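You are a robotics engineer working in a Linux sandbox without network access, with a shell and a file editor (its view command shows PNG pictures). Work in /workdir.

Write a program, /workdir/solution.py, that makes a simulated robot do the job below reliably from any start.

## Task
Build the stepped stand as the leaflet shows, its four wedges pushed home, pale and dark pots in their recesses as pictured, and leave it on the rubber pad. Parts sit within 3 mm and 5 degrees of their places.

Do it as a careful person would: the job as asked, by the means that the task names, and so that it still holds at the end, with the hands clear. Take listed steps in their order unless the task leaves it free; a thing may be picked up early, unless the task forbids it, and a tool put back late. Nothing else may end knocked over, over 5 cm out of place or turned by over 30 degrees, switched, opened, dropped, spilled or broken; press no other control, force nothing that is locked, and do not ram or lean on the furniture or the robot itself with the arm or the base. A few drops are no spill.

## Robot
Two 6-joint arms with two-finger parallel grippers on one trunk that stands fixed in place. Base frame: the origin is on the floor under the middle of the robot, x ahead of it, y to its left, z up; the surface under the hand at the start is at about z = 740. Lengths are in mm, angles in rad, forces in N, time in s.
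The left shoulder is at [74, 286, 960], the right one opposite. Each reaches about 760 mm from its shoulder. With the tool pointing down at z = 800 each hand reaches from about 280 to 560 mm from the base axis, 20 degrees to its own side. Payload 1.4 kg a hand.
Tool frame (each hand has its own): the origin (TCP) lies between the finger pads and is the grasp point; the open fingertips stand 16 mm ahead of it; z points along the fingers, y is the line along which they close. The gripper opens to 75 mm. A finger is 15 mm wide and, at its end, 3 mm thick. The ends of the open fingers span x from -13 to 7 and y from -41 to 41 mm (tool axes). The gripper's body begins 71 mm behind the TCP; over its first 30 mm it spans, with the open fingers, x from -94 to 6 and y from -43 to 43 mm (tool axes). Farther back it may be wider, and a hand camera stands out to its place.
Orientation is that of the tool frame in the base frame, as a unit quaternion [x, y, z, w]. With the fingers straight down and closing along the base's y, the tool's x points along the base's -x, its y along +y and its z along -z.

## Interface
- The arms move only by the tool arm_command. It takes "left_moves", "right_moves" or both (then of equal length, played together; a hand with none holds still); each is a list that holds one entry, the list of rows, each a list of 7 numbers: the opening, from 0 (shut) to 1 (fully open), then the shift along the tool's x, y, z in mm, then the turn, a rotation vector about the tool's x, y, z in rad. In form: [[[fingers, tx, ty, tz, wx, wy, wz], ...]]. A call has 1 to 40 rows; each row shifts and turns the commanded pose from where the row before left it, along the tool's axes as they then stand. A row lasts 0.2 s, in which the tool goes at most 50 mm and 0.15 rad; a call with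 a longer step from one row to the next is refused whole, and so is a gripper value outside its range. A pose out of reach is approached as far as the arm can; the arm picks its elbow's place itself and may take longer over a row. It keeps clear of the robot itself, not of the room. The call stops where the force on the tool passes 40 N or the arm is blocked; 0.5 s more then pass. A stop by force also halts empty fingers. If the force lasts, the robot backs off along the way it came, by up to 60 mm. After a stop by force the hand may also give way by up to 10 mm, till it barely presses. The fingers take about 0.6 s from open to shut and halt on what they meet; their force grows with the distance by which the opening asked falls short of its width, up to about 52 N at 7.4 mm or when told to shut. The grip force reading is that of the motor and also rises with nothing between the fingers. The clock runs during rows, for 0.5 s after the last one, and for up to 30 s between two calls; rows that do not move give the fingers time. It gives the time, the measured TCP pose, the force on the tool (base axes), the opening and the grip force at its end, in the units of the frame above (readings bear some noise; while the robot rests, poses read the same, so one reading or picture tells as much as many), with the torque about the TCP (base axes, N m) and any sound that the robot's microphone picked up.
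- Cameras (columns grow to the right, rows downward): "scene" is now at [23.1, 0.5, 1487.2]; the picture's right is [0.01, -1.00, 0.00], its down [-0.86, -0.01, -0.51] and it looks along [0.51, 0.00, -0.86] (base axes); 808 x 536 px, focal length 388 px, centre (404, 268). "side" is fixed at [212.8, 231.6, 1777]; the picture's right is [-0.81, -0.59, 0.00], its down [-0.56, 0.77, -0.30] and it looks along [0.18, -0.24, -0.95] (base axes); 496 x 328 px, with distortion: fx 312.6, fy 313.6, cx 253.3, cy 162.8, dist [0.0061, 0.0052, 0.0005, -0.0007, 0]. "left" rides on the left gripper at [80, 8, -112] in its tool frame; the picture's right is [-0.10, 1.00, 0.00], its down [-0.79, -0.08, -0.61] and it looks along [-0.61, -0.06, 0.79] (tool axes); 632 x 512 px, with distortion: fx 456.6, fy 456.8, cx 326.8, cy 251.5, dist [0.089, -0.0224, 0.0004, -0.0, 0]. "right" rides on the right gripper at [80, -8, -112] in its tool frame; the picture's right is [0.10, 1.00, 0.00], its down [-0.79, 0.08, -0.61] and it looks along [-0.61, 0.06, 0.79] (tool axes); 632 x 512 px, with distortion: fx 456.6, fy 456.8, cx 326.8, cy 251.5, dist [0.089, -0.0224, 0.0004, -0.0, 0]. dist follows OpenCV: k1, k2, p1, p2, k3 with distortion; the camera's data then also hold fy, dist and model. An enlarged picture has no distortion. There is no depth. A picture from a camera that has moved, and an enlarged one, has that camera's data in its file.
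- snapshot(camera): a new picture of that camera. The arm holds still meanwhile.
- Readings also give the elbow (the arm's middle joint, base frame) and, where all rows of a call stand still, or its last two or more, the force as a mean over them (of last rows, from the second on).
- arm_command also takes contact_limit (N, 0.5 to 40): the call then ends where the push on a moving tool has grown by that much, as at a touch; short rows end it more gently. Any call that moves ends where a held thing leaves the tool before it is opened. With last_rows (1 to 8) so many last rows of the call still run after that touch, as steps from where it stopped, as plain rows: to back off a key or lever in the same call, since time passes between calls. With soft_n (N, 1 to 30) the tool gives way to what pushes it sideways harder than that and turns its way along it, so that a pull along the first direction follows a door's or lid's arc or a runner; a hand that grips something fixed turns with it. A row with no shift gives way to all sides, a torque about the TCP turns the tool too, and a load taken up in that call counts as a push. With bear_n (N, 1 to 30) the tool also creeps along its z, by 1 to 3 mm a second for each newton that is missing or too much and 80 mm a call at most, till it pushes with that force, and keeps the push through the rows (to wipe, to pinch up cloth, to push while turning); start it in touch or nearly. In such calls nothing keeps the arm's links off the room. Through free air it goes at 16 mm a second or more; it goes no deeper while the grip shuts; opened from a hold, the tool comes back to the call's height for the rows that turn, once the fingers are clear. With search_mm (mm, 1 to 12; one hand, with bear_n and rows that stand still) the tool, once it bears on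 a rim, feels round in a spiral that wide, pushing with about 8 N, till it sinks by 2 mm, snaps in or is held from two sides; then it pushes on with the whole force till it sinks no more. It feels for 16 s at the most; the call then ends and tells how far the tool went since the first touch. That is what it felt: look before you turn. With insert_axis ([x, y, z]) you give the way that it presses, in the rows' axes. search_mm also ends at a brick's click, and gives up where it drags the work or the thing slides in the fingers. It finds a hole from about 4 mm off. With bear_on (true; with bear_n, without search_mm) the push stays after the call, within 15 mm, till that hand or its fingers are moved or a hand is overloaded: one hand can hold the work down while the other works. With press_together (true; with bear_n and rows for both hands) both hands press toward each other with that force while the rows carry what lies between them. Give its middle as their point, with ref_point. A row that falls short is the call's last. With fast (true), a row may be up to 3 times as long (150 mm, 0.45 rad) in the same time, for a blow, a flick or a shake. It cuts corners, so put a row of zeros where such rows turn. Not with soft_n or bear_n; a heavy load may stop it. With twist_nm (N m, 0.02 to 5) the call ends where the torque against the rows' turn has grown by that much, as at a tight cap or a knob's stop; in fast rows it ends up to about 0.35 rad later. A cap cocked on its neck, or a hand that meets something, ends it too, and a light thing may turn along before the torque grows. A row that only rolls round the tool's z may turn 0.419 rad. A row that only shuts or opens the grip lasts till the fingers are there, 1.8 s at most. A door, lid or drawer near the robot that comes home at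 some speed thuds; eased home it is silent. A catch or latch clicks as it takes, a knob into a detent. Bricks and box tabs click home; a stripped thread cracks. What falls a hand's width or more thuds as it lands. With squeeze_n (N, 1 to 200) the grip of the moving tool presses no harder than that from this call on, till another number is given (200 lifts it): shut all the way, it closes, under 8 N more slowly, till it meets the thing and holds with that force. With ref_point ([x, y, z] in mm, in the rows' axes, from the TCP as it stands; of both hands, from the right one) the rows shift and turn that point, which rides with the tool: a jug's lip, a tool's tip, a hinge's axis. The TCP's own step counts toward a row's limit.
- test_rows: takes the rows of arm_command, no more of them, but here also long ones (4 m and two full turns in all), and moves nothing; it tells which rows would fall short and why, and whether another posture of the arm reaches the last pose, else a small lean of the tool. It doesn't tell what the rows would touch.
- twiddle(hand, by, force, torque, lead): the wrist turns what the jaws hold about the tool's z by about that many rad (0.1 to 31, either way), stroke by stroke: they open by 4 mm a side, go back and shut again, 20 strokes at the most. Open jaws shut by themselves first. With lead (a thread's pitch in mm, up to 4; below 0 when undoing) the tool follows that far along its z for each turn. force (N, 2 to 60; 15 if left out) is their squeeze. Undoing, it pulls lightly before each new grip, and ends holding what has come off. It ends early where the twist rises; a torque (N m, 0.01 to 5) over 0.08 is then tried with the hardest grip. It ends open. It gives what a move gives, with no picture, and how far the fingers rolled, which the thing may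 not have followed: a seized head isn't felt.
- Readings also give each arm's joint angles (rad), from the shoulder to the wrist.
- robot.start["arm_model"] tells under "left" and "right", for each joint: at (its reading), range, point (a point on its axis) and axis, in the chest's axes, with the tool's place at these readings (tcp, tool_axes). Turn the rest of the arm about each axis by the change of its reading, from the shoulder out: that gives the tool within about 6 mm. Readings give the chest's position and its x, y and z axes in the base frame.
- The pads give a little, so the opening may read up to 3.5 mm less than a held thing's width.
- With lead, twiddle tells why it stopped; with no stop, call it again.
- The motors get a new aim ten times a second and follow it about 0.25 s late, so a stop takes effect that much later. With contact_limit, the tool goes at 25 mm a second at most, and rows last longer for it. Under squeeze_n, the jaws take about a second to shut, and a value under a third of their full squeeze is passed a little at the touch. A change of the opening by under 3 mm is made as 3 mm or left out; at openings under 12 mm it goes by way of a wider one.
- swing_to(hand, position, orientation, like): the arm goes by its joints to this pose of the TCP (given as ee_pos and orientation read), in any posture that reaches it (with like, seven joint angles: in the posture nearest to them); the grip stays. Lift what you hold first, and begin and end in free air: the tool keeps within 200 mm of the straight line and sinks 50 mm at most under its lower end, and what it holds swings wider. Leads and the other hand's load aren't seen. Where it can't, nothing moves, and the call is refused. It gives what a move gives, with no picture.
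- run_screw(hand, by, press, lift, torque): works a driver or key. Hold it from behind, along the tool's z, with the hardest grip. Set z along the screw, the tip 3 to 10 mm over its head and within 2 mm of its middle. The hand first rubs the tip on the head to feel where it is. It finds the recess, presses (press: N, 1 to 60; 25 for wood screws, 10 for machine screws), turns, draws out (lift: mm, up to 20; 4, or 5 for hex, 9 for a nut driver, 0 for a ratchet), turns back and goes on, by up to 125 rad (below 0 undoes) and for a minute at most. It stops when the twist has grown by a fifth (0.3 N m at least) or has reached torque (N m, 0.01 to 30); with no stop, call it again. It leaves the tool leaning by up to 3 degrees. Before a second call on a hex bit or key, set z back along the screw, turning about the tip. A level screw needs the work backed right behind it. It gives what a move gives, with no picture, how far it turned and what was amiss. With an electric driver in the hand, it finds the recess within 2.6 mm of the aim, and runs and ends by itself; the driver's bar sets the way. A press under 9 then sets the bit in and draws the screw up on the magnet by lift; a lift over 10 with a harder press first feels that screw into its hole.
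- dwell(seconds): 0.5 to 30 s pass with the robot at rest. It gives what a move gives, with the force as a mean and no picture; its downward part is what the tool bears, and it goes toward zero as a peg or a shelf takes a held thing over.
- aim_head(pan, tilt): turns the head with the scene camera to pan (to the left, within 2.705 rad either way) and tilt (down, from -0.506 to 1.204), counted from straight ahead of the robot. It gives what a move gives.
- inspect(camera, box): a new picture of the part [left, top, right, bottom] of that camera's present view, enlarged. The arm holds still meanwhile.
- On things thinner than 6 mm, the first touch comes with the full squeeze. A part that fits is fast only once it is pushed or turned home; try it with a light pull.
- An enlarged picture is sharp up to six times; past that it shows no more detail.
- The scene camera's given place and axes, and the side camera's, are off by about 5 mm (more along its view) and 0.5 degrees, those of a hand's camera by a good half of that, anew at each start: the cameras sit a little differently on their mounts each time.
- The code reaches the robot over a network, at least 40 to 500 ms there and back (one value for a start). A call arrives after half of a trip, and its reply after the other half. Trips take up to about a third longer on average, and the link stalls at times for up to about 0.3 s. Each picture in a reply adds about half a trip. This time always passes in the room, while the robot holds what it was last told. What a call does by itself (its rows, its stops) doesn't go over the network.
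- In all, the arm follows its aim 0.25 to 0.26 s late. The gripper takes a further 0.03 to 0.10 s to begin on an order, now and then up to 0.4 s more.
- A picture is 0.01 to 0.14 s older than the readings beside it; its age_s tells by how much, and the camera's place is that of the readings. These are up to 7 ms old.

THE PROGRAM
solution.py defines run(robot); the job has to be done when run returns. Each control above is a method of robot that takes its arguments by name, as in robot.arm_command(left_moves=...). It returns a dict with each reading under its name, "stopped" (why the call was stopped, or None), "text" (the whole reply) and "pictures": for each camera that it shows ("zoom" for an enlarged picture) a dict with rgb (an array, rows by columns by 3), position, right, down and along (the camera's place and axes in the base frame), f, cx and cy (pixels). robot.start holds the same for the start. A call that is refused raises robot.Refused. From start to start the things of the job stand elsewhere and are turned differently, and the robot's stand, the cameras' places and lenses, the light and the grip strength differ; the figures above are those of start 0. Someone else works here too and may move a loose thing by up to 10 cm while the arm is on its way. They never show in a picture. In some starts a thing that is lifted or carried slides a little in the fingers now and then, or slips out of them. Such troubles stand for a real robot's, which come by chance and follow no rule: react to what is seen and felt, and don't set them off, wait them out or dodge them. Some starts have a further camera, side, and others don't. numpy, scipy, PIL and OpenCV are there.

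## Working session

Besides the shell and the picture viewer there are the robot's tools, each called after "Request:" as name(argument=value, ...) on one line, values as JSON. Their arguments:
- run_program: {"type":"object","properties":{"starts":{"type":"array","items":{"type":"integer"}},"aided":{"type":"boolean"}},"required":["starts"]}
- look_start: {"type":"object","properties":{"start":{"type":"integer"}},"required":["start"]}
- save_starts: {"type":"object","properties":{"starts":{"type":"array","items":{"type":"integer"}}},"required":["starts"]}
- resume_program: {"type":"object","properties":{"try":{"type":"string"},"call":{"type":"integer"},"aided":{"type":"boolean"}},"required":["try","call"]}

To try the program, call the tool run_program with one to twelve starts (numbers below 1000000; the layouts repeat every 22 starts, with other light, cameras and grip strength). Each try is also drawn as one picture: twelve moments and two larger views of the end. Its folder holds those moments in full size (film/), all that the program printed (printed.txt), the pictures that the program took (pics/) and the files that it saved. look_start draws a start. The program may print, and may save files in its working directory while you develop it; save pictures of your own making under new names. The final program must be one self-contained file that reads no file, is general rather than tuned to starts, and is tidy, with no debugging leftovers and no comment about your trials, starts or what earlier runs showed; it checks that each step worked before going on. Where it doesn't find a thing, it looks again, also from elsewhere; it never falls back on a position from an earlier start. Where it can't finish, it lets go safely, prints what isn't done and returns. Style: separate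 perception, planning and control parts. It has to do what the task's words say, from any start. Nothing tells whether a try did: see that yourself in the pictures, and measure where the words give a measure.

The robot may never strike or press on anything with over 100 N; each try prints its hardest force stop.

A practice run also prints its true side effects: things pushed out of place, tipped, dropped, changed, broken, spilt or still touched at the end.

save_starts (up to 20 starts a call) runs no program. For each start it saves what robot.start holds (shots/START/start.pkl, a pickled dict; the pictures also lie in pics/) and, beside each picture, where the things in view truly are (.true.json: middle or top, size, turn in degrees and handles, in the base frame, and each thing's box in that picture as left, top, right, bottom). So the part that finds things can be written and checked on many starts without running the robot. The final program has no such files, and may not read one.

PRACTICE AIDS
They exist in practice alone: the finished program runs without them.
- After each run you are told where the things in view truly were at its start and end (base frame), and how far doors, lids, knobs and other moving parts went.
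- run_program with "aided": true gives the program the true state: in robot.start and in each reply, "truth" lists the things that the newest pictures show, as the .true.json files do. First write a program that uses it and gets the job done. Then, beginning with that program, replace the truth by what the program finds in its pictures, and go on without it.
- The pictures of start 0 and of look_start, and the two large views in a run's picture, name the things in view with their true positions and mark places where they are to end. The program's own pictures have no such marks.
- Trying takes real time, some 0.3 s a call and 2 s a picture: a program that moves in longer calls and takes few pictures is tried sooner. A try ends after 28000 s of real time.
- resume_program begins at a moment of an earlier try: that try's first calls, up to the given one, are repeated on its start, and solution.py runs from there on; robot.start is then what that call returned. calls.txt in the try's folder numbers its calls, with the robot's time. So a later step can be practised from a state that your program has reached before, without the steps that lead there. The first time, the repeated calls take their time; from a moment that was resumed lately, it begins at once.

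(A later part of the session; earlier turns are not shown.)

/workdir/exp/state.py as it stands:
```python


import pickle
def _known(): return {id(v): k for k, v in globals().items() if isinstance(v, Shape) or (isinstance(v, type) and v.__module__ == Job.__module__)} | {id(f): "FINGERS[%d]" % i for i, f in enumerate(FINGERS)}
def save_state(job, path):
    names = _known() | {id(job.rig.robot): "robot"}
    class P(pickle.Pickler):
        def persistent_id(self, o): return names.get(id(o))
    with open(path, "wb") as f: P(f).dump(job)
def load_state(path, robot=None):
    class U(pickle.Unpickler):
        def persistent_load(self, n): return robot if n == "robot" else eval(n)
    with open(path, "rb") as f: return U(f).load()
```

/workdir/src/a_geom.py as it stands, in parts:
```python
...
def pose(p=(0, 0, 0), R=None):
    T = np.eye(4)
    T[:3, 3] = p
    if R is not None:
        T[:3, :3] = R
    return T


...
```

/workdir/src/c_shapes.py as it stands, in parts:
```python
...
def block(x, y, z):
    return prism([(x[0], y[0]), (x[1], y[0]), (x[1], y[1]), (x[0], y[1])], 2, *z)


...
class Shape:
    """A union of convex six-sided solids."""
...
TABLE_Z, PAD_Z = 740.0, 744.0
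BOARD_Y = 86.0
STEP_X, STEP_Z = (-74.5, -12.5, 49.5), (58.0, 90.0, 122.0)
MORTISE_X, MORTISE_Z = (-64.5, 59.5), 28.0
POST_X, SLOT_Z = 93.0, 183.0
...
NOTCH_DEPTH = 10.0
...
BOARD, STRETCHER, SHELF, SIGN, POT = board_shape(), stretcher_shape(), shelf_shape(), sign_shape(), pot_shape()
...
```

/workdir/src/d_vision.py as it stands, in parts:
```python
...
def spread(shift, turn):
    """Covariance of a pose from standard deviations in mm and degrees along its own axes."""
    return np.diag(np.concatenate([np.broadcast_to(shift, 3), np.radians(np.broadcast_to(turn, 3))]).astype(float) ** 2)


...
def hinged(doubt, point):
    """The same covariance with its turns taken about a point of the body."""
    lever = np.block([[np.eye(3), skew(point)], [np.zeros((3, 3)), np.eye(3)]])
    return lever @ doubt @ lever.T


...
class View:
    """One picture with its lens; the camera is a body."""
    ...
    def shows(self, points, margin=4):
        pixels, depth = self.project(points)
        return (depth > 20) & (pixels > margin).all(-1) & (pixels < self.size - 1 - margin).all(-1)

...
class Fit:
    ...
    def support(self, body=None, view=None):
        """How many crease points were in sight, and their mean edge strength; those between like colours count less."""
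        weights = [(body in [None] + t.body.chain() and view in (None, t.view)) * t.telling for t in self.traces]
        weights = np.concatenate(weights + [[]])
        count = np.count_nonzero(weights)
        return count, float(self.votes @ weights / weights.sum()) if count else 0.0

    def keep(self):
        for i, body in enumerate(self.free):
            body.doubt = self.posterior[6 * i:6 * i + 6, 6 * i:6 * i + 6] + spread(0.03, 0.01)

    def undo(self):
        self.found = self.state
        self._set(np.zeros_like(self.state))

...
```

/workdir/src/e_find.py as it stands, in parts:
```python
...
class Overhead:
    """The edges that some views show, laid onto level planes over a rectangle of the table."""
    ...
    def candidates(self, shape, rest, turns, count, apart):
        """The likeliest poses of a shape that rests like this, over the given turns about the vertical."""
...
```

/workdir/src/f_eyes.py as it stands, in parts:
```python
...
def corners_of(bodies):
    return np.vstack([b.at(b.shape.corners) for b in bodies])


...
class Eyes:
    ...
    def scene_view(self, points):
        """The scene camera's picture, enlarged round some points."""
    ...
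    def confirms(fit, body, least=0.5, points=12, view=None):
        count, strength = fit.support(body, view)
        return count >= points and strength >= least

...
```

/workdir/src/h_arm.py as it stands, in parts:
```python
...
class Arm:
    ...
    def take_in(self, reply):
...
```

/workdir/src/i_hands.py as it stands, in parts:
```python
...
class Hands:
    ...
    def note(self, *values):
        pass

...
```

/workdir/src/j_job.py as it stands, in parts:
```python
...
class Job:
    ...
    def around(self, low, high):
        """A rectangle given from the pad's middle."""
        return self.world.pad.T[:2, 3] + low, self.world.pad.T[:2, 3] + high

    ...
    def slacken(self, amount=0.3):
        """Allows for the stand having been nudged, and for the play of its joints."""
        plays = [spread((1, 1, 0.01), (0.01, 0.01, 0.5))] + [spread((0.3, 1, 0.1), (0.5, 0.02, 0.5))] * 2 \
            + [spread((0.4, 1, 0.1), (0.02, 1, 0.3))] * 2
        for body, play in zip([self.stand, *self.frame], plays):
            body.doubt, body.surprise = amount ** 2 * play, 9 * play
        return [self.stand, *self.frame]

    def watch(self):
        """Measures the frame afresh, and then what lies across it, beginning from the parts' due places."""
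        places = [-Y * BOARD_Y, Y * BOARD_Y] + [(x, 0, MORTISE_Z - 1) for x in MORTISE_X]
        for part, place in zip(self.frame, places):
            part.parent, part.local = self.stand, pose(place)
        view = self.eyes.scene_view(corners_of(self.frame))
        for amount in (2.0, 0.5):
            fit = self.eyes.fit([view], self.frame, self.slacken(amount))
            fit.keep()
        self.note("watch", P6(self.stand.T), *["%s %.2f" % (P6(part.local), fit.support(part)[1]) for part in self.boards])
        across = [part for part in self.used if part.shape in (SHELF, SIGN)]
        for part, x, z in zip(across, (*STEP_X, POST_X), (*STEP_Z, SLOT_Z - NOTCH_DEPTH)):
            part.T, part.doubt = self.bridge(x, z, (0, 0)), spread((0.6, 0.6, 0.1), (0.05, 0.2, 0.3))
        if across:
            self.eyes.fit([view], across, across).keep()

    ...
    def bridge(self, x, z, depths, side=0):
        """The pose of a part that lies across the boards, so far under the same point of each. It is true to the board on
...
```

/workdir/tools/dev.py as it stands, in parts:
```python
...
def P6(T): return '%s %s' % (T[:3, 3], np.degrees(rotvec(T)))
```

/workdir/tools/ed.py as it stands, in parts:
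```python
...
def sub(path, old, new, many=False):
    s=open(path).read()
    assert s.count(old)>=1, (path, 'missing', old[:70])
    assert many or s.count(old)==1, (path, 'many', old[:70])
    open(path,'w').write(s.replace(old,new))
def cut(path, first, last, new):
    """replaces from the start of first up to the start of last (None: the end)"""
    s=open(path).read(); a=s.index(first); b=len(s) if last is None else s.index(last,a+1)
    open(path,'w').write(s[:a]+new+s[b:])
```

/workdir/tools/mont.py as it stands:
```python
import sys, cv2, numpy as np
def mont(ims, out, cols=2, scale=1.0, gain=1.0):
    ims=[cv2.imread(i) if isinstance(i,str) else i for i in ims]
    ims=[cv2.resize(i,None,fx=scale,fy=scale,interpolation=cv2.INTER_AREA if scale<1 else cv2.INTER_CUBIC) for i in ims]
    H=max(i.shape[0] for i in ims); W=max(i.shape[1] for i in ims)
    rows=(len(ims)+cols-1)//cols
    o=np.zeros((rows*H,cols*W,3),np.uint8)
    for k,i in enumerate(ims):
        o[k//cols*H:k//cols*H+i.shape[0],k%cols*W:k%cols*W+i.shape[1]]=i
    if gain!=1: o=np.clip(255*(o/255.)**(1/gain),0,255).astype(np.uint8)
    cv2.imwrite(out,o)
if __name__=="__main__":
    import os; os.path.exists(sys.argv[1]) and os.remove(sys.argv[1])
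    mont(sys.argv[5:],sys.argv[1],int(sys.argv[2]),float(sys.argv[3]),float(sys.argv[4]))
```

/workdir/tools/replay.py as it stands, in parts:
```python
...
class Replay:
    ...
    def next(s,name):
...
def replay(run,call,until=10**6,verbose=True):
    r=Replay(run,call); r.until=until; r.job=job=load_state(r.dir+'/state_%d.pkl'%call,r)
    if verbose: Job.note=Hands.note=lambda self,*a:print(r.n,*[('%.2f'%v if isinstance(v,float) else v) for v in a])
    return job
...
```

```bash
cd /workdir && cat > tools/ms.py <<'E'
"""ms.py RUN..: the largest miss and depth in the drives of each wedge step"""
import re,glob,sys,numpy as np
for run in sys.argv[1:]:
  for d in sorted(glob.glob('/workdir/runs/%s_start*'%run)):
    s=open(d+'/log.txt').read(); out=[]
    for a in re.split(r'STATE ',s):
        if not a.startswith('wedge'): continue
        r=[(float(m[1]),float(m[2]),np.array(m[3].split(),float)) for m in re.finditer(r'NOTE drive (\S+) (\S+) \[(.*?)\]',a)]
        k=[np.linalg.norm(np.array(m[1].split(),float)) for m in re.finditer(r'NOTE rocked \S+ \[(.*?)\]',a)]
        if r: out.append('%4.1f %4.1f %-9s'%(max(np.linalg.norm(x[2]) for x in r),max(x[1] for x in r),','.join('%.0f'%v for v in k)))
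    print(d[-11:],' | '.join(out))
E
python3 tools/ms.py 049 050; cat src/e_find.py; sed -n 1,60p src/c_shapes.py | grep -nE "^[A-Z_, ]+ =" ; grep -nE "^[A-Z_, ]+ = " src/c_shapes.py | cut -c1-170
```

```text
049_start38  5.7 22.3           |  8.1 22.9 3         |  9.8 25.6           |  5.6 22.7          
049_start39  4.8 20.7           |  7.5 22.1           |  5.3 23.3           |  5.8 25.0          
049_start44  5.4 22.1           |  6.1 23.1 2         |  6.3 23.6           |  4.3 22.8          
049_start45  4.1 21.1           |  5.1 22.6 2         |  5.1 22.4           |  5.4 24.5 3,6      
049_start48  3.6 22.9           |  6.0 22.1           |  4.1 24.0           |  5.6 22.0          
049_start49  5.9 22.1           |  4.8 21.5           |  5.1 21.9           |  5.6 23.3          
049_start50  7.3 22.2           |  8.9 24.8           |  5.4 21.5 4         |  5.3 21.7 0        
049_start54 10.0 22.9 2         |  5.8 23.4           |  6.2 24.8           |  7.0 24.8 1,1      
049_start55  4.6 22.6           |  4.7 23.0           |  7.5 23.2 0         |  7.4 22.6          
049_start59  5.9 21.6           | 47.3 34.5 1,0,7,4,6,9 | 39.1 37.6 2,6       | 24.5 35.3 1,6      
049_start69  3.3 20.8           |  8.1 22.9           |  7.4 21.9           |  6.7 20.9 3        
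049_start80  5.5 20.9           | 38.4 36.8 2,11      |  8.2 22.6 4,4,5,3,3,4,3 |  6.9 22.8 2,1      
050_start36  9.7 25.3           |  6.2 23.8           |  5.1 23.8           | 10.5 28.9          
050_start40  5.9 23.8           |  5.7 22.1           |  6.1 25.1 1         |  6.4 23.1          
050_start41  5.0 21.6           |  9.5 22.1           |  5.8 21.6           | 10.6 26.8 0        
050_start46  6.3 22.9           |  9.1 25.8           |  5.4 22.4           |  7.2 23.5          
050_start51 47.9 38.3 6,6      
050_start52  7.0 24.0           |  5.6 24.1 1         |  5.5 23.2           |  7.1 24.8 0        
050_start53  4.7 21.1           | 10.1 26.3           |  6.5 23.0           |  7.5 23.9          
050_start56  5.3 23.7           |  5.9 22.1           |  4.6 23.1           |  6.4 23.0          
050_start57  4.1 21.8           | 10.0 25.1           |  6.5 22.3 1         |  9.8 26.2          
050_start67  7.4 23.5           |  5.7 23.4 2         |  5.7 22.1           |  6.2 25.1          
050_start70  4.8 23.8           | 24.3 34.2 6         |  5.2 21.6           |  6.1 22.8          
050_start81  5.9 21.5           |  7.5 21.6           |  5.3 22.5           |  6.4 22.3          


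# ---------------------------------------------------------------- perception: searching the table for a shape

class Overhead:
    """The edges that some views show, laid onto level planes over a rectangle of the table."""

    STEP = 1.5

    def __init__(self, views, low, high):
        self.views, self.low = views, np.asarray(low, float)
        xs, ys = (np.arange(a, b, self.STEP) for a, b in zip(low, high))
        self.cells = np.stack(np.meshgrid(xs, ys, indexing="ij"), -1)
        self.fields = {}

    def field(self, z):
        """Edge strength as a complex number whose angle is twice the direction across the edge."""
        if z not in self.fields:
            points = np.dstack([self.cells, np.full(self.cells.shape[:2], float(z))])
            field, finest = np.zeros(points.shape[:2], np.complex64), np.zeros(points.shape[:2])
            for view in self.views:
                pixels, depth = view.project(points)
                detail = np.where(view.shows(points, margin=8), view.focal[0] / np.maximum(depth, 1), 0)
                blur = max(0.3, 0.4 * self.STEP * detail.max())
                tones = view.sample(cv2.GaussianBlur(view.tones, (0, 0), blur), pixels)
                dx, dy = np.gradient(tones, axis=(0, 1))
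                slope = dx + 1j * dy
                twice = slope.mean(2) ** 2 + 4 * (slope @ (1, -0.7, -0.3)) ** 2
                field = np.where(detail > finest, twice / (np.abs(twice) + 0.06 ** 2), field)
                finest = np.maximum(detail, finest)
            self.fields[z] = field.astype(np.complex64)
        return self.fields[z]

    def candidates(self, shape, rest, turns, count, apart):
        """The likeliest poses of a shape that rests like this, over the given turns about the vertical."""
        points, tangents = shape.edges
        points, tangents = apply(rest, points), tangents @ rest[:3, :3].T
        eye = np.array([0, 0, 1e5])
        depth = first_hits(eye, points, [Body("", shape, rest)])[0]
        keep = (np.abs(tangents[:, 2]) < 0.3) & (depth > eye[2] - points[:, 2] - 1.5)
        keep = np.random.default_rng(0).permutation(np.flatnonzero(keep))[:160]
        points, weights = points[keep], tangents[keep, 1] ** 2 - tangents[keep, 0] ** 2
        levels = np.rint(points[:, 2] / 2).astype(int) * 2
        rim = int(np.linalg.norm(points[:, :2], axis=1).max() / self.STEP) + 2
        rows, columns = self.cells.shape[:2]
        best, best_turn = np.full((rows, columns), -1.0, np.float32), np.zeros((rows, columns))
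        for turn in turns:
            offsets = np.rint((points @ rot(Z * turn).T)[:, :2] / self.STEP).astype(int) + rim
            score = np.zeros((rows, columns), np.float32)
            for z in np.unique(levels):
                along = np.pad((self.field(z) * np.complex64(np.exp(-2j * turn))).real, rim)
                for (i, j), weight in zip(offsets[levels == z], weights[levels == z]):
                    (np.add if weight > 0 else np.subtract)(score, along[i:i + rows, j:j + columns], out=score)
            best_turn[score > best] = turn
            best = np.maximum(best, score)
        found = []
        for _ in range(count):
            at = np.unravel_index(best.argmax(), best.shape)
            found.append((float(best[at]) / len(points), pose((*self.cells[at], 0), rot(Z * best_turn[at])) @ rest))
            best[np.linalg.norm(self.cells - self.cells[at], axis=-1) < apart] = -1
        return found
5:FACES = np.array([(0, 3, 2, 1), (4, 5, 6, 7), (0, 1, 5, 4), (1, 2, 6, 5), (2, 3, 7, 6), (3, 0, 4, 7)])
6:RIDGES = [(i, (i + 1) % 4) for i in range(4)] + [(4 + i, 4 + (i + 1) % 4) for i in range(4)] \
8:RED_WOOD, WOOD, GREY, DARK, GREEN, DEEP_GREEN = 2, 1, 0, -0.01, -1, -2
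5:FACES = np.array([(0, 3, 2, 1), (4, 5, 6, 7), (0, 1, 5, 4), (1, 2, 6, 5), (2, 3, 7, 6), (3, 0, 4, 7)])
6:RIDGES = [(i, (i + 1) % 4) for i in range(4)] + [(4 + i, 4 + (i + 1) % 4) for i in range(4)] \
8:RED_WOOD, WOOD, GREY, DARK, GREEN, DEEP_GREEN = 2, 1, 0, -0.01, -1, -2
108:TABLE_Z, PAD_Z = 740.0, 744.0
109:BOARD_Y = 86.0
110:STEP_X, STEP_Z = (-74.5, -12.5, 49.5), (58.0, 90.0, 122.0)
111:MORTISE_X, MORTISE_Z = (-64.5, 59.5), 28.0
112:POST_X, SLOT_Z = 93.0, 183.0
113:TENON_END, TENON, DROOP = 124.0, 44.0, 5.7
114:RECESS_Y, RECESS_Z = 40.0, 6.0
115:NOTCH_DEPTH = 10.0
116:PALE_SIDE = (1, -1, 1)
117:WEDGE_TAPER, WEDGE_HOME, SLOT_END = 5.7, 18.5, 107.7
174:BOARD, STRETCHER, SHELF, SIGN, POT = board_shape(), stretcher_shape(), shelf_shape(), sign_shape(), pot_shape()
175:WEDGE = Shape(loft(((-6, 6), (-3.5, 3.5), 0), ((-10, 10), (-3.5, 3.5), 40)), RED_WOOD, 1.5, folds=2)
176:LOOSE = STRETCHER, SHELF, POT
177:PAD = Shape([block((-125, 125), (-135, 135), (-4, 0))], GREY, spacing=5.0)
178:TABLE = Shape([block((-170, 520), (-450, 1200), (-40, -4))], GREEN)
179:RACK = Shape([block((-80, 80.5), y, (0, z)) for y, z in (((-44, 44), 5), ((-44, -32.8), 20), ((-19.2, 19.2), 20), ((32.8, 44), 20))])
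180:WEDGE_HOLDER = Shape([block((-18, 18), (-66, 66), (0, 18))])
181:SIGN_RIB = Shape([block((-16, -3.8), (-50, 50), (0, 16.7))])
182:SIGN_HOLDER = Shape([block((-16, 16), (-50, 50), (0, 5))] + mirrored(SIGN_RIB.solids, 0))
183:LEAFLET = Shape([prism([(0, 0), (3, 0), (146, 268), (143, 268)], 1, -210, 210)], GREY, spacing=8.0)
214:FINGERS = finger_shape(1), finger_shape(-1)
```

```bash
cd /workdir && cat > /tmp/ms2.py <<'E'
import re,glob,sys,numpy as np,collections
T=collections.defaultdict(list)
for run in ('048','049','050'):
  for d in sorted(glob.glob('/workdir/runs/%s_start*'%run)):
    s=open(d+'/log.txt').read()
    for a in re.split(r'STATE ',s):
        r=[(float(m[1]),float(m[2]),np.linalg.norm(np.array(m[3].split(),float))) for m in re.finditer(r'NOTE drive (\S+) (\S+) \[(.*?)\]',a)]
        if not r: continue
        k=a.split()[0]
        if max(x[2] for x in r)>20: 
            print(d[-11:],a[:12].strip(),[('%.0f:%.0f,%.0f'%x) for x in r if x[2]>7][:4]); continue
        for f,dp,m in r: T[k,int(f//3)*3].append((m,dp))
for k in sorted(T): v=np.array(T[k]); print(k,len(v),'miss %.1f %.1f depth %.1f'%(np.percentile(v[:,0],95),v[:,0].max(),v[:,1].max()))
E
python3 /tmp/ms2.py
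```

```text
049_start59 wedge 1 0 st ['3:15,14', '3:17,17', '6:23,28', '6:26,33']
049_start59 wedge -1 1 s ['3:15,10', '3:17,12', '6:21,20', '6:21,21']
049_start59 wedge 1 1 st ['3:18,10', '3:19,10', '6:29,21', '6:29,20']
049_start80 wedge 1 0 st ['0:10,8', '0:10,8', '3:19,17', '3:20,16']
050_start51 wedge -1 0 s ['3:13,10', '3:13,10', '6:19,22', '6:21,23']
050_start70 wedge 1 0 st ['3:18,13', '3:20,13', '6:27,21', '6:27,21']
('pot', 0) 411 miss 4.6 6.0 depth 6.1
('shelf', 0) 656 miss 2.5 9.5 depth 13.7
('sign', 0) 239 miss 2.9 4.8 depth 20.5
('stretcher', 0) 213 miss 2.6 5.1 depth 19.1
('stretcher', 3) 114 miss 11.0 13.5 depth 34.0
('wedge', 0) 337 miss 3.2 5.4 depth 19.3
('wedge', 3) 346 miss 3.6 5.3 depth 19.7
('wedge', 6) 427 miss 4.6 5.4 depth 21.5
('wedge', 9) 500 miss 5.4 8.2 depth 23.5
('wedge', 12) 299 miss 7.4 9.5 depth 24.0
('wedge', 15) 69 miss 9.4 10.0 depth 25.6
('wedge', 18) 42 miss 9.8 10.0 depth 28.1
('wedge', 21) 15 miss 10.5 10.6 depth 28.9
('wedge', 24) 4 miss 9.6 9.7 depth 25.3
```

```bash
cd /workdir && sed -n '/^class Fit/,$p' src/d_vision.py; sed -n '/^class Shape/,/^TABLE_Z/p' src/c_shapes.py; cat tools/replay.py | head -60
```

```text
class Fit:
    """Moves the free bodies, within their doubts, until the creases of the seen ones lie on the pictures' edges."""

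    def __init__(self, views, seen, free, room, screens=()):
        self.views, self.seen, self.free = views, seen, free
        self.room, self.screens = list(room), list(screens)
        self.origins = [b.local.copy() for b in free]
        self.prior = block_diag(*(b.doubt for b in free))
        self.state = np.zeros(6 * len(free))
        self.posterior = self.prior
        self.traces = []

    def _set(self, state):
        self.state = state
        for body, origin, d in zip(self.free, self.origins, state.reshape(-1, 6)):
            body.local = origin @ pose(d[:3], rot(d[3:]))

    def _gather(self, radius=None):
        traces = (Trace(v, b, self.room, self.screens) for v in self.views for b in self.seen)
        self.traces = [t for t in traces if len(t) >= 4]
        if not self.traces:
            return False
        self.J = np.vstack([t.linearise(self.free)[1] for t in self.traces])
        self.unsure = np.sqrt(((self.J @ self.prior) * self.J).sum(1))
        self.radius = radius or int(np.clip(3 * np.percentile(self.unsure, 90) + 4, 6, 90))
        self.strength, self.place = (np.vstack(a) for a in zip(*(t.scan(self.radius) for t in self.traces)))
        self.share = np.concatenate([np.full(len(t), min(1.0, math.sqrt(40 / len(t)))) for t in self.traces])
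        return True

    def _match(self, offset, width):
        """The best edge near each point: how far off it is and how much it counts."""
        miss = self.place - offset[:, None]
        vote = self.strength * np.exp(-0.5 * (miss / width) ** 2)
        rows, best = np.arange(len(miss)), vote.argmax(1)
        return miss[rows, best], vote[rows, best]

    def _descend(self, step, widths):
        stiffness = np.linalg.inv(self.prior)
        for width in widths:
            miss, vote = self._match(self.J @ step, width)
            weighted = self.J.T * (vote * self.share / max(0.8, 0.7 * width) ** 2)
            posterior = np.linalg.inv(weighted @ self.J + stiffness)
            step = step + posterior @ (weighted @ miss - stiffness @ (self.state + step))
        total = self.state + step
        score = self._match(self.J @ step, 1.2)[1] @ self.share - 0.5 * total @ stiffness @ total
        return score, step, posterior

    def _guesses(self, count):
        """The most promising of many random poses drawn from the prior."""
        rng = np.random.default_rng(0)
        rows = rng.permutation(len(self.J))[:400]
        J, root = self.J[rows], np.linalg.cholesky(self.prior)
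        scale = max(1.5, 0.22 * np.median(self.unsure))
        draws = rng.standard_normal((count, len(root))) * rng.uniform(0.5, 1.4, (count, 1))
        for shrink in (1.0, 0.5):
            width = max(1.5, scale * shrink)
            span = np.arange(-self.radius, self.radius + 1)
            soft = np.max([np.roll(self.strength[rows], k, 1) * math.exp(-0.5 * (k / width) ** 2)
                           for k in range(-int(2 * width), int(2 * width) + 1)], 0)
            soft -= soft.mean(1, keepdims=True)
            columns = np.rint(draws @ (J @ root).T).astype(int) + self.radius
            gain = soft[np.arange(len(rows)), np.clip(columns, 0, len(span) - 1)] * ((columns >= 0) & (columns < len(span)))
            order = np.argsort(0.5 * (draws ** 2).sum(1) - gain @ self.share[rows])
            best = draws[order[:12]]
            draws = np.vstack([best, np.repeat(best, count // 24, 0)
                               + 0.22 * rng.standard_normal((count // 24 * 12, len(root)))])
        return best[:8] @ root.T, width

    def solve(self):
        if not self._gather():
            return self
        starts, width = [np.zeros_like(self.state)], 2.0
        if np.percentile(self.unsure, 80) > 2:
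            guesses, width = self._guesses(3000)
            starts += list(guesses)
        widths = list(np.geomspace(1.5 * width, 1.2, 7))
        self._set(self.state + max((self._descend(s, widths) for s in starts), key=lambda r: r[0])[1])
        for widths in ((2.0, 1.6, 1.3, 1.0, 1.0), (1.2, 1.0, 0.9, 0.9)):
            if self._gather(radius=6):
                _, step, self.posterior = self._descend(np.zeros_like(self.state), widths)
                self._set(self.state + step)
                self.votes = self._match(self.J @ step, 1.2)[1]
        return self

    def support(self, body=None, view=None):
        """How many crease points were in sight, and their mean edge strength; those between like colours count less."""
        weights = [(body in [None] + t.body.chain() and view in (None, t.view)) * t.telling for t in self.traces]
        weights = np.concatenate(weights + [[]])
        count = np.count_nonzero(weights)
        return count, float(self.votes @ weights / weights.sum()) if count else 0.0

    def keep(self):
        for i, body in enumerate(self.free):
            body.doubt = self.posterior[6 * i:6 * i + 6, 6 * i:6 * i + 6] + spread(0.03, 0.01)

    def undo(self):
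        self.found = self.state
        self._set(np.zeros_like(self.state))

    def redo(self):
        self._set(self.found)
class Shape:
    """A union of convex six-sided solids."""

    def __init__(self, solids, tint=WOOD, spacing=4.0, hull=None, folds=1):
        self.solids = np.array(solids, float)
        self.symmetries = [pose(R=rot(Z * 2 * math.pi * k / folds)) for k in range(folds)]
        self.normals, self.offsets = planes_of(self.solids)
        self.tint, self.spacing = tint, spacing
        corners = self.solids.reshape(-1, 3)
        self.low, self.high = corners.min(0), corners.max(0)
        self.middle = (self.low + self.high) / 2
        self.corners = block(*zip(self.low, self.high))
        self.hull = hull or self

    def heft(self):
        """The weight in N, if it is of light wood, and where that acts."""
        volumes = np.array([ConvexHull(solid).volume for solid in self.solids])
        return 5e-6 * volumes.sum(), volumes @ self.solids.mean(1) / volumes.sum()

    def distance(self, points):
        """A lower bound of the distance from the shape; below 0 inside."""
        heights = points @ self.normals.reshape(-1, 3).T - self.offsets.ravel()
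        return heights.reshape(len(points), -1, 6).max(2).min(1)

    def pierce(self, origin, rays):
        """How far along each ray it first meets the shape, and the normal there."""
        slope = (rays @ self.normals.reshape(-1, 3).T).reshape(len(rays), -1, 6)
        slope = np.where(np.abs(slope) < 1e-9, 1e-9, slope)
        t = (self.offsets - self.normals @ origin) / slope
        entries = np.where(slope < 0, t, -np.inf)
        entry, leave = entries.max(2), np.where(slope > 0, t, np.inf).min(2)
        entry = np.where((entry <= leave) & (entry > 0), entry, np.inf)
        rows, solid = np.arange(len(rays)), entry.argmin(1)
        return entry[rows, solid], self.normals[solid, entries[rows, solid].argmax(1)]

    def _ridge_points(self, spacing, ends):
        points, tangents = [], []
        for solid in self.solids:
            for i, j in RIDGES:
                run = solid[j] - solid[i]
                n = max(1, round(np.linalg.norm(run) / spacing))
                s = np.linspace(0, 1, n + 1) if ends else (np.arange(n) + 0.5) / n
                points.append(solid[i] + s[:, None] * run)
                tangents.append(np.tile(unit(run), (len(s), 1)))
        return np.vstack(points), np.vstack(tangents)

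    def edges(self):
        """Points on the creases of the surface, with the creases' directions."""
        points, tangents = self._ridge_points(self.spacing, ends=False)
        u = np.cross(tangents, (0.37, 0.59, 0.72))
        u /= np.linalg.norm(u, axis=1, keepdims=True)
        v = np.cross(tangents, u)
        inside = np.mean([self.distance(points + 0.1 * (math.cos(a) * u + math.sin(a) * v)) < 1e-6
                          for a in np.linspace(0, 2 * math.pi, 24, endpoint=False)], axis=0)
        crease = np.flatnonzero((np.abs(inside - 0.5) > 0.1) & (inside < 0.9))
        _, first = np.unique(np.round(points[crease], 1), axis=0, return_index=True)
        return points[crease[first]], tangents[crease[first]]

    def outline(self):
        """Points along all ridges, for clearance tests."""
        points, _ = self._ridge_points(9.0, ends=True)
        _, first = np.unique(np.round(points / 3), axis=0, return_index=True)
        return points[first]


TABLE_Z, PAD_Z = 740.0, 744.0
"""Feeds a run's recorded replies to the present code, from one of its saved states on."""
from dev import *
import os
class End(Exception): pass
class Replay:
    def __init__(s, run, call):
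        s.dir='/workdir/runs/'+run; s.log=[]
        with open(s.dir+'/replies.pkl','rb') as f:
            while f.peek(1): s.log.append(pickle.load(f))
        files=sorted((p for p in glob.glob(s.dir+'/pics/*.png') if not os.path.basename(p).startswith('000')),key=lambda p:int(os.path.basename(p).split('_')[0]))
        for (n,name,r),p in zip([l for l in s.log if l[2]['pictures']][::-1],files[::-1]): r['file']=p
        s.log=[l for l in s.log if l[0]>call]; s.n=call; s.job=None; s.until=10**6
    def next(s,name):
        while s.log and s.log[0][0]<=s.until:
            if name=='arm_command' and s.log[0][1]!=name and s.last: return s.last
            s.n,kind,r=s.log.pop(0)
            if not r['pictures']: s.last=r
            if kind==name:
                for p in r['pictures'].values(): p['rgb']=cv2.imread(r['file'])[...,::-1].copy()
                return r
            if not r['pictures']:
                for a in s.job.rig.arms: a.take_in(r)
        raise End()
    last=None
    def arm_command(s,**k): return s.next('arm_command')
    def aim_head(s,**k): return s.next('aim_head')
    def snapshot(s,camera): return s.next(camera)
    def inspect(s,camera,box): return s.next(camera)
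TRUE=lambda w:''
def replay(run,call,until=10**6,verbose=True):
    r=Replay(run,call); r.until=until; r.job=job=load_state(r.dir+'/state_%d.pkl'%call,r)
    if verbose: Job.note=Hands.note=lambda self,*a:print(r.n,*[('%.2f'%v if isinstance(v,float) else v) for v in a])
    return job
def say(fit): print('  '+' '.join('%d/%.2f'%fit.support(view=v) for v in fit.views[:3]),'|','; '.join('%s %d/%.2f d%s %s'%(b.name,*fit.support(b),d[:3],np.degrees(d[3:])) for b,d in list(zip(fit.free,fit.state.reshape(-1,6)))[:3]))
np.set_printoptions(precision=1)
```

```bash
cd /workdir && cat > /tmp/e1.py <<'E'
exec(open('/workdir/tools/ed.py').read())
cut(J,'    def watch(self):','            self.eyes.fit([view], across, across).keep()','''    def fit_frame(self, view):
        """Fits the frame to a view, beginning from its parts' due places; tells how clearly the fainter board shows."""
        eyes = self.eyes
        for part, place in zip(self.frame, FRAME_PLACES):
            part.parent, part.local = self.stand, pose(place)
        rough = eyes.fit([view], self.frame, self.slacken(2.0))
        for board in self.boards:
            if not eyes.confirms(rough, board, 0.65):
                board.doubt = hinged(spread((1, 1.5, 0.1), (2, 0.02, 1)), Z * MORTISE_Z)
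                alone = eyes.fit([view], [board], [board])
                if not eyes.confirms(alone, board, rough.support(board)[1]):
                    alone.undo()
        fit = eyes.fit([view], self.frame, self.slacken(0.5))
        fit.keep()
        self.note("watch", P6(self.stand.T), *["%s %.2f" % (P6(part.local), fit.support(part)[1]) for part in self.boards])
        return min(fit.support(board)[1] for board in self.boards)

    def watch(self):
        """Measures the frame afresh, searching the pad for it if need be, and then what lies across it."""
        eyes, start = self.eyes, self.stand.T
        view = eyes.scene_view(corners_of(self.frame))
        clearness = self.fit_frame(view)
        if clearness < 0.55:
            low, high = self.around(-220, 220)
            view = eyes.scene_view(block(*zip(low, high), (PAD_Z, PAD_Z + 60)))
            (_, self.stand.T), = Overhead([view], low, high).candidates(FRAME, pose(Z * PAD_Z), np.radians(range(-50, 51, 2)), 1, 20)
            if self.fit_frame(view) < clearness + 0.1:
                self.stand.T = start
            view = eyes.scene_view(corners_of(self.frame))
            self.fit_frame(view)
        across = [part for part in self.used if part.shape in (SHELF, SIGN)]
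        for part, x, z in zip(across, (*STEP_X, POST_X), (*STEP_Z, SLOT_Z - NOTCH_DEPTH)):
            part.T, part.doubt = self.bridge(x, z, (0, 0)), spread((0.6, 0.6, 0.1), (0.05, 0.2, 0.3))
        if across:
            eyes.fit([view], across, across).keep()''')
sub(C,'LOOSE = STRETCHER, SHELF, POT\n','''LOOSE = STRETCHER, SHELF, POT
FRAME_PLACES = [-Y * BOARD_Y, Y * BOARD_Y] + [(x, 0, MORTISE_Z - 1) for x in MORTISE_X]
FRAME = Shape([solid + place for shape, place in zip((BOARD, BOARD, STRETCHER, STRETCHER), FRAME_PLACES) for solid in shape.solids])
''')
E
cat tools/ed.py; python3 /tmp/e1.py; for n in 51 53 57; do ls runs/050_start$n/state_* | sed 's/.*state_//; s/.pkl//' | sort -n | tr '\n' ' '; echo; grep -E "STATE (shelf|wedge)|NOTE watch" runs/050_start$n/log.txt | tail -9 | sed 's/  */ /g' | cut -c1-140; done; cat tools/dev.py | head -30
```

```text
K,C,V,E_,F,G,H,I,J=['/workdir/src/'+n+'.py' for n in 'b_kin c_shapes d_vision e_find f_eyes g_plan h_arm i_hands j_job'.split()]
def sub(path, old, new, many=False):
    s=open(path).read()
    assert s.count(old)>=1, (path, 'missing', old[:70])
    assert many or s.count(old)==1, (path, 'many', old[:70])
    open(path,'w').write(s.replace(old,new))
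def cut(path, first, last, new):
    """replaces from the start of first up to the start of last (None: the end)"""
    s=open(path).read(); a=s.index(first); b=len(s) if last is None else s.index(last,a+1)
    open(path,'w').write(s[:a]+new+s[b:])
0 25 31 40 58 115 181 210 252 272 275 441 
[272 412s] NOTE watch [392.7 -20.6 744. ] [-0. -0. 0.9] [ -0.2 -86. 0. ] [ 0. -0. 0.1] 0.84 [-0.2 86.6 -0. ] [-0.2 -0. -0.1] 0.85
[275 412s] STATE wedge -1 0 step 10
[277 412s] NOTE watch [392.6 -20.6 744. ] [-0. -0. 0.9] [ -0.2 -86. 0. ] [ 0. -0. 0.] 0.83 [-0.3 86.6 -0. ] [-0.2 -0. -0.2] 0.86
[406 623s] NOTE watch [390.8 -19.3 744. ] [ 0. -0. -1.5] [ 0.1 -85.5 0. ] [-0.1 0. -1. ] 0.24 [-0.1 86.2 0. ] [-0.8 -0. -0.6] 0.36
[412 628s] NOTE watch [387.9 -18.8 744. ] [ 0. -0. -1.1] [ 0.6 -86.1 0. ] [-0.2 0. -1.3] 0.25 [ 0.5 85.4 0. ] [-0.7 -0. -0.9] 0.39
[416 628s] NOTE watch [384.6 -18.9 744. ] [ 0. -0. -3.] [ -0.7 -86. -0. ] [ 0.2 -0. -0.5] 0.57 [ 0.8 85.7 0.1] [-0.7 0. 0.9] 0.39
[424 647s] NOTE watch [380.9 -15.6 744. ] [ 0. -0. -6.] [ -0.8 -89. -0. ] [ 0. -0. 2.9] 0.80 [ 0.2 88.8 0. ] [-0.2 -0. 0.6] 0.87
[428 647s] NOTE watch [381. -13.5 744. ] [ 0. -0. -6.3] [ -0.3 -84.5 -0. ] [ 0.5 -0. -0.1] 0.42 [-0.1 86.8 0. ] [-0.2 -0. 0.9] 0.87
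[439 670s] NOTE watch [381. -13.3 744. ] [ 0. -0. -6.3] [ -0.3 -85.7 -0. ] [ 0.4 -0. 0.4] 0.42 [-0.1 86.6 0. ] [-0.2 -0. 0.9] 0.88
0 25 31 40 61 115 161 192 269 289 292 361 461 533 619 1003 
[621 938s] NOTE watch [362.3 -63.6 744. ] [0. 0. 2.8] [ -0.2 -86.1 0. ] [-0.1 -0. -0. ] 0.87 [-0.2 86.5 0.1] [ 2. 0. -0.1] 0.82
[630 956s] NOTE watch [362.3 -63.7 744.1] [0. 0. 2.8] [ -0.2 -85.9 0. ] [-0. -0. -0.] 0.87 [-0.2 86.5 0.1] [ 2. 0. -0.1] 0.82
[636 956s] NOTE watch [362.3 -63.7 744.1] [0. 0. 2.8] [ -0.2 -85.9 0. ] [-0.1 -0. -0. ] 0.88 [-0.2 86.7 0.1] [ 2.1 0. -0. ] 0.82
[812 1249s] NOTE watch [359.3 -50.5 744.1] [-0. 0. -1.1] [ 0.2 -87.3 0. ] [-2.4 0. -1. ] 0.85 [-0.3 86. -0. ] [-0.1 -0. -1.1] 0.91
[813 1249s] NOTE watch [359.3 -50.7 744.1] [-0. 0. -1.1] [ 0.2 -87.3 0. ] [-2.5 0. -1.1] 0.69 [-0.4 86.2 -0. ] [-0.1 -0. -1.1] 0.92
[988 1518s] NOTE watch [358.7 -37.2 744.1] [-0. 0. -6.9] [ 0.2 -86.2 0. ] [-1.1 0. -0.8] 0.44 [-0.3 87.1 -0. ] [-0.3 -0. -1.1] 0.90
[989 1518s] NOTE watch [358.8 -36.5 744.1] [-0. 0. -6.9] [ 0.2 -86.3 0. ] [-0.3 0. -0.4] 0.38 [-0.2 87. -0. ] [-0.2 -0. -1.2] 0.91
[995 1524s] NOTE watch [359. -35.3 744.1] [-0. 0. -6.8] [ 0.2 -84.4 0.1] [-1.1 0. -0.1] 0.31 [-0.2 85.5 -0. ] [-0.1 -0. -1.2] 0.91
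[996 1524s] NOTE watch [358.9 -35.7 744.1] [-0. 0. -6.8] [ 0.2 -86.6 0.1] [-0.6 0. -0.1] 0.46 [-0.2 86.1 -0. ] [-0.1 -0. -1.3] 0.92
0 25 31 40 59 99 143 170 217 237 240 313 405 502 610 1461 
[612 936s] NOTE watch [ 349.4 -118.6 744. ] [0. 0. 2.9] [ -0.3 -86.6 0. ] [-1.1 0. 0. ] 0.86 [-0.3 87.3 0. ] [2.3 0. 0.2] 0.81
[774 1197s] NOTE watch [ 347.8 -108.1 744. ] [ 0. 0.1 -0.1] [ 0.4 -87.6 0.1] [-3.1 0. -1.2] 0.70 [-0.5 86.2 -0. ] [-0.2 -0. -1.5] 0.92
[775 1197s] NOTE watch [ 347.8 -108.5 744. ] [-0. 0.1 -0.1] [ 0.4 -87.5 0.1] [-3.2 0. -1.3] 0.69 [-0.5 86.3 -0. ] [-0.4 -0. -1.6] 0.89
[943 1466s] NOTE watch [340.3 -82.7 744.1] [-0. 0.1 -9.8] [ 0.4 -88.6 0.1] [-5.2 0. -1.7] 0.90 [-0.7 86.9 -0. ] [-0.4 -0. -1.9] 0.94
[944 1466s] NOTE watch [340.3 -82.7 744.1] [-0. 0.1 -9.8] [ 0.4 -88.6 0.1] [-5.2 0. -1.7] 0.90 [-0.7 86.9 -0. ] [-0.4 -0. -1.9] 0.92
[1105 1722s] NOTE watch [337.7 -55.8 744.1] [ -0. 0.1 -20.5] [ 0.1 -86. 0. ] [-0.1 0. 0. ] 0.29 [-0.5 86.8 -0. ] [-0.5 -0. -1.5] 0.91
[1106 1722s] NOTE watch [337.5 -56.3 744.1] [ -0. 0.1 -20.6] [ 0.2 -88.2 0. ] [ 0.1 0. -1.4] 0.33 [-0.6 87.1 -0. ] [-0.4 -0. -1.6] 0.91
[1271 1975s] NOTE watch [339.4 -46.2 744.1] [ -0. 0.1 -26.7] [ 0.2 -88.3 0. ] [-0.3 0. -1.6] 0.29 [-0.5 87.7 -0. ] [-0.3 -0. -1.7] 0.94
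[1272 1975s] NOTE watch [340. -45.1 744.1] [ -0. 0.1 -26.5] [ 0.1 -86.1 0. ] [-0.3 0. 0.3] 0.26 [-0.3 87.3 -0. ] [-0.5 -0. -1.3] 0.94
import glob, pickle, time, json, sys
for _f in sorted(glob.glob('/workdir/src/*.py')): exec(compile(open(_f).read(), _f, 'exec'))
from mont import mont
np.set_printoptions(precision=2, suppress=True, linewidth=200)
def camT(p):
    R=np.array([p['right'],p['down'],p['along']]).T
    u,_,vt=np.linalg.svd(R); return pose(p['position'],u@vt)
def load(run):
    d=glob.glob('/workdir/runs/%03d_*'%run)[0] if isinstance(run,int) else run
    L=pickle.load(open(d+'/log.pkl','rb'))
    for i,l in enumerate(L): l['pic']['rgb']=cv2.imread(d+'/s%03d.png'%i)[...,::-1].copy()
    return L
def draw(fit, view, scale=1.0, gain=1.3):
    im=np.clip(255*(view.rgb[...,::-1]/255.)**(1/gain),0,255).astype(np.uint8)
    im=cv2.resize(im,None,fx=scale,fy=scale,interpolation=cv2.INTER_CUBIC); k=0
    for t in fit.traces:
        v=fit.votes[k:k+len(t)]; k+=len(t)
        if t.view is not view: continue
        for p,s in zip(view.project(t.body.at(t.local))[0],v):
            c=(0,255,0) if s>0.5 else (0,255,255) if s>0.2 else (0,0,255)
            cv2.circle(im,tuple(np.rint(((p+.5)*scale-.5)*16).astype(int)),16,c,-1,cv2.LINE_AA,4)
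    return im
def show(b):
    T=b.T; return '%s %s %s'%(b.name,np.round(T[:3,3],2),np.round(np.degrees(rotvec(T)),2))
exec(open('/workdir/exp/state.py').read())
def P6(T): return '%s %s' % (T[:3, 3], np.degrees(rotvec(T)))
```

```bash
cd /workdir && python3 - <<'E'
exec(open('/workdir/tools/ed.py').read())
sub(J,"            eyes.fit([view], across, across).keep()            self.eyes.fit([view], across, across).keep()","            eyes.fit([view], across, across).keep()")
E
cat > tools/wt.py <<'E'
"""wt.py RUN STATE CALL..: watch on the scene pictures of these calls, each from the saved state"""
from replay import *
import dev
run,state=sys.argv[1],int(sys.argv[2])
for call in map(int,sys.argv[3:]):
    job=replay(run,state); r=job.rig.robot
    n,kind,rep=next(l for l in r.log if l[0]==call)
    for l in r.log:
        if l[0]<call and not l[2]['pictures']:
            for a in job.rig.arms: a.take_in(l[2])
    p=next(iter(rep['pictures'].values())); p['rgb']=cv2.imread(rep['file'])[...,::-1].copy()
    job.eyes.scene_view=lambda pts: View(p,job.eyes.head)
    t=time.time(); print('--',call,kind); job.watch(); print('%.1fs'%(time.time()-t))
E
cd tools && (python3 wt.py 050_start51 275 277 406 439; python3 wt.py 050_start53 619 621 813 989 996;  python3 wt.py 050_start57 610 775 944 1106 1272) 2>&1 | sed 's/  */ /g' | cut -c1-150
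```

```text
-- 277 scene
275 watch [392.6 -20.6 744. ] [-0. -0. 0.9] [ -0.2 -86. 0. ] [ 0. -0. 0.] 0.83 [-0.3 86.6 -0. ] [-0.2 -0. -0.2] 0.86
0.5s
-- 406 scene
275 watch [391.8 -20.9 744. ] [-0. 0. 1.6] [ 1.4 -85. 0.1] [-1. 0. -0.7] 0.25 [ 0.8 87.1 0. ] [ 0.4 0. -1.1] 0.35
275 watch [381. -14. 744.] [ 0. -0. -6.2] [ -0.5 -90.5 0. ] [ 0. -0. 3.1] 0.81 [ 0. 87.3 0. ] [-0.1 -0. 0.8] 0.87
275 watch [381. -13.5 744. ] [ 0. -0. -6.3] [ -0.2 -91. -0. ] [ 0. -0. 3.2] 0.81 [-0. 86.8 0. ] [-0.1 -0. 0.9] 0.87
2.2s
-- 439 scene
275 watch [390.7 -21.1 744. ] [-0. 0. 1.1] [ -0.2 -85.4 -0. ] [-1. -0. 0.7] 0.28 [ 0.9 87.5 0.1] [ 0.7 0. -0.2] 0.34
275 watch [381. -13.5 744. ] [ 0. -0. -6.3] [ -0.4 -85.5 -0. ] [ 0.4 -0. 0.4] 0.42 [-0.1 86.8 0. ] [-0.1 -0. 0.9] 0.88
275 watch [381. -13.1 744. ] [ 0. -0. -6.3] [ -0.3 -84.9 0. ] [ 0.5 -0. -0.1] 0.41 [-0.1 86.4 0. ] [-0.1 -0. 0.9] 0.88
1.8s
-- 621 scene
619 watch [362.3 -63.6 744. ] [0. 0. 2.8] [ -0.2 -86.1 0. ] [-0.1 -0. -0. ] 0.87 [-0.2 86.5 0.1] [ 2. 0. -0.1] 0.82
0.4s
-- 813 scene
619 watch [359.6 -64.9 744. ] [ 0. -0. 2.9] [ -0.7 -87.5 -0. ] [-1.1 -0. 2.3] 0.27 [-0.2 83.2 -0. ] [ 1.7 -0. -0.8] 0.34
619 watch [359.2 -51.2 744. ] [-0. 0. -1.2] [ 0.3 -86.6 0. ] [-2.5 0. -0.9] 0.65 [-0.3 86.7 -0. ] [-0.2 -0. -1. ] 0.63
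619 watch [359.3 -50.8 744. ] [-0. 0. -1.1] [ 0.2 -87. 0. ] [-2.5 0. -1. ] 0.63 [-0.3 86.2 -0. ] [-0.2 -0. -1.2] 0.63
1.6s
-- 989 scene
619 watch [359.9 -62.7 744. ] [ 0. -0. 4.5] [ 0.1 -86.2 0. ] [ 0.7 -0. 0.1] 0.18 [ 0. 85.2 -0. ] [-0.7 -0. 1.1] 0.53
619 watch [344.1 -44.2 744. ] [ 0. 0. -5.7] [ 0.4 -87.3 0. ] [0.8 0. 1.1] 0.31 [ 0.1 87.3 0. ] [-1.2 -0. -0.8] 0.59
619 watch [345.6 -43.7 744. ] [-0. 0. -5.5] [ 0.6 -85.6 0. ] [0.4 0. 0.2] 0.32 [-0.1 86.9 -0. ] [-1.2 -0. -1.1] 0.60
1.3s
-- 996 scene
619 watch [358.2 -65.1 744. ] [ 0. -0. 3.5] [ -0. -89.9 -0. ] [-3.3 -0. 1.6] 0.27 [-0.6 87.6 -0. ] [-0.6 -0. 1.8] 0.53
619 watch [ 341.5 -124.2 744. ] [-0. 0. -2.4] [ 0.2 -86.2 0. ] [-0.3 0. -0.4] 0.17 [ 0.3 83.7 0. ] [-0.1 0. 1.1] 0.19
619 watch [358.2 -65.1 744. ] [ 0. -0. 3.5] [ -0. -89.9 -0. ] [-3.3 -0. 1.6] 0.27 [-0.6 87.6 -0. ] [-0.6 -0. 1.8] 0.53
1.4s
-- 775 scene
610 watch [ 346.2 -121.1 744. ] [0. 0. 2.1] [ 0.2 -89.2 0. ] [-5.3 -0. 0.8] 0.24 [-0.3 86.9 -0. ] [ 1.4 -0. -0.4] 0.29
610 watch [ 306.9 -104.3 744. ] [ 0. 0. -0.5] [ 0.5 -85.7 0. ] [0.3 0. 0.4] 0.15 [ 0.1 85. 0. ] [ 1.1 0. -0.4] 0.24
610 watch [ 346.2 -121.1 744. ] [0. 0. 2.1] [ 0.2 -89.2 0. ] [-5.3 -0. 0.8] 0.24 [-0.3 86.9 -0. ] [ 1.4 -0. -0.4] 0.29
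2.1s
-- 944 scene
610 watch [ 349.4 -117.8 744. ] [0. 0. 4.1] [ 1.1 -88.6 0.1] [-5.5 -0. 0.2] 0.26 [-0. 84.8 -0. ] [-0.2 -0. 0.3] 0.12
610 watch [338.2 -87.1 744. ] [-0. -0. -8.4] [ 0.6 -90.3 0. ] [-5.8 -0. 0.1] 0.39 [ 0.8 84.4 0. ] [-1.4 -0. 0. ] 0.28
610 watch [339.2 -86.5 744. ] [-0. -0. -9.1] [ 0.1 -85. 0. ] [-5.3 -0. -2.5] 0.81 [-0.5 84.4 -0. ] [-0.6 -0. 0.8] 0.33
1.7s
-- 1106 scene
610 watch [ 347.4 -118.3 744. ] [0. 0. 4.] [ 0. -87.2 0.1] [-4.2 -0. -0.2] 0.17 [-0.1 87.3 -0. ] [ 0.5 -0. -0.4] 0.25
610 watch [338.9 -52.5 744. ] [ -0. 0. -20.2] [ -0. -93.3 0.3] [-5.8 -0. -2.3] 0.72 [-0.4 84.4 -0. ] [-0.8 -0. -1. ] 0.48
610 watch [338.9 -52.7 744. ] [ -0. 0. -20.2] [ -0.1 -93.1 0.3] [-5.8 -0. -2.3] 0.72 [-0.4 84.6 -0. ] [-0.8 -0. -1. ] 0.48
1.6s
-- 1272 scene
610 watch [ 351.4 -118.9 744. ] [0. 0. 4.] [ 0.5 -86.3 0. ] [-2.2 -0. 1.9] 0.19 [-0.4 83.8 -0. ] [-0.1 -0. 1.2] 0.25
610 watch [338.5 -49. 744. ] [ 0. -0. -26.] [ 0. -87.4 -0. ] [-0.3 0. 0.6] 0.32 [ 0.4 84.5 0. ] [0.2 0. 0.5] 0.53
610 watch [338.4 -49.2 744. ] [ 0. -0. -26.1] [ 0.1 -87.2 -0. ] [-0.3 -0. 0.8] 0.32 [ 0.4 84.9 0. ] [0.5 0. 0.4] 0.50
1.5s
```

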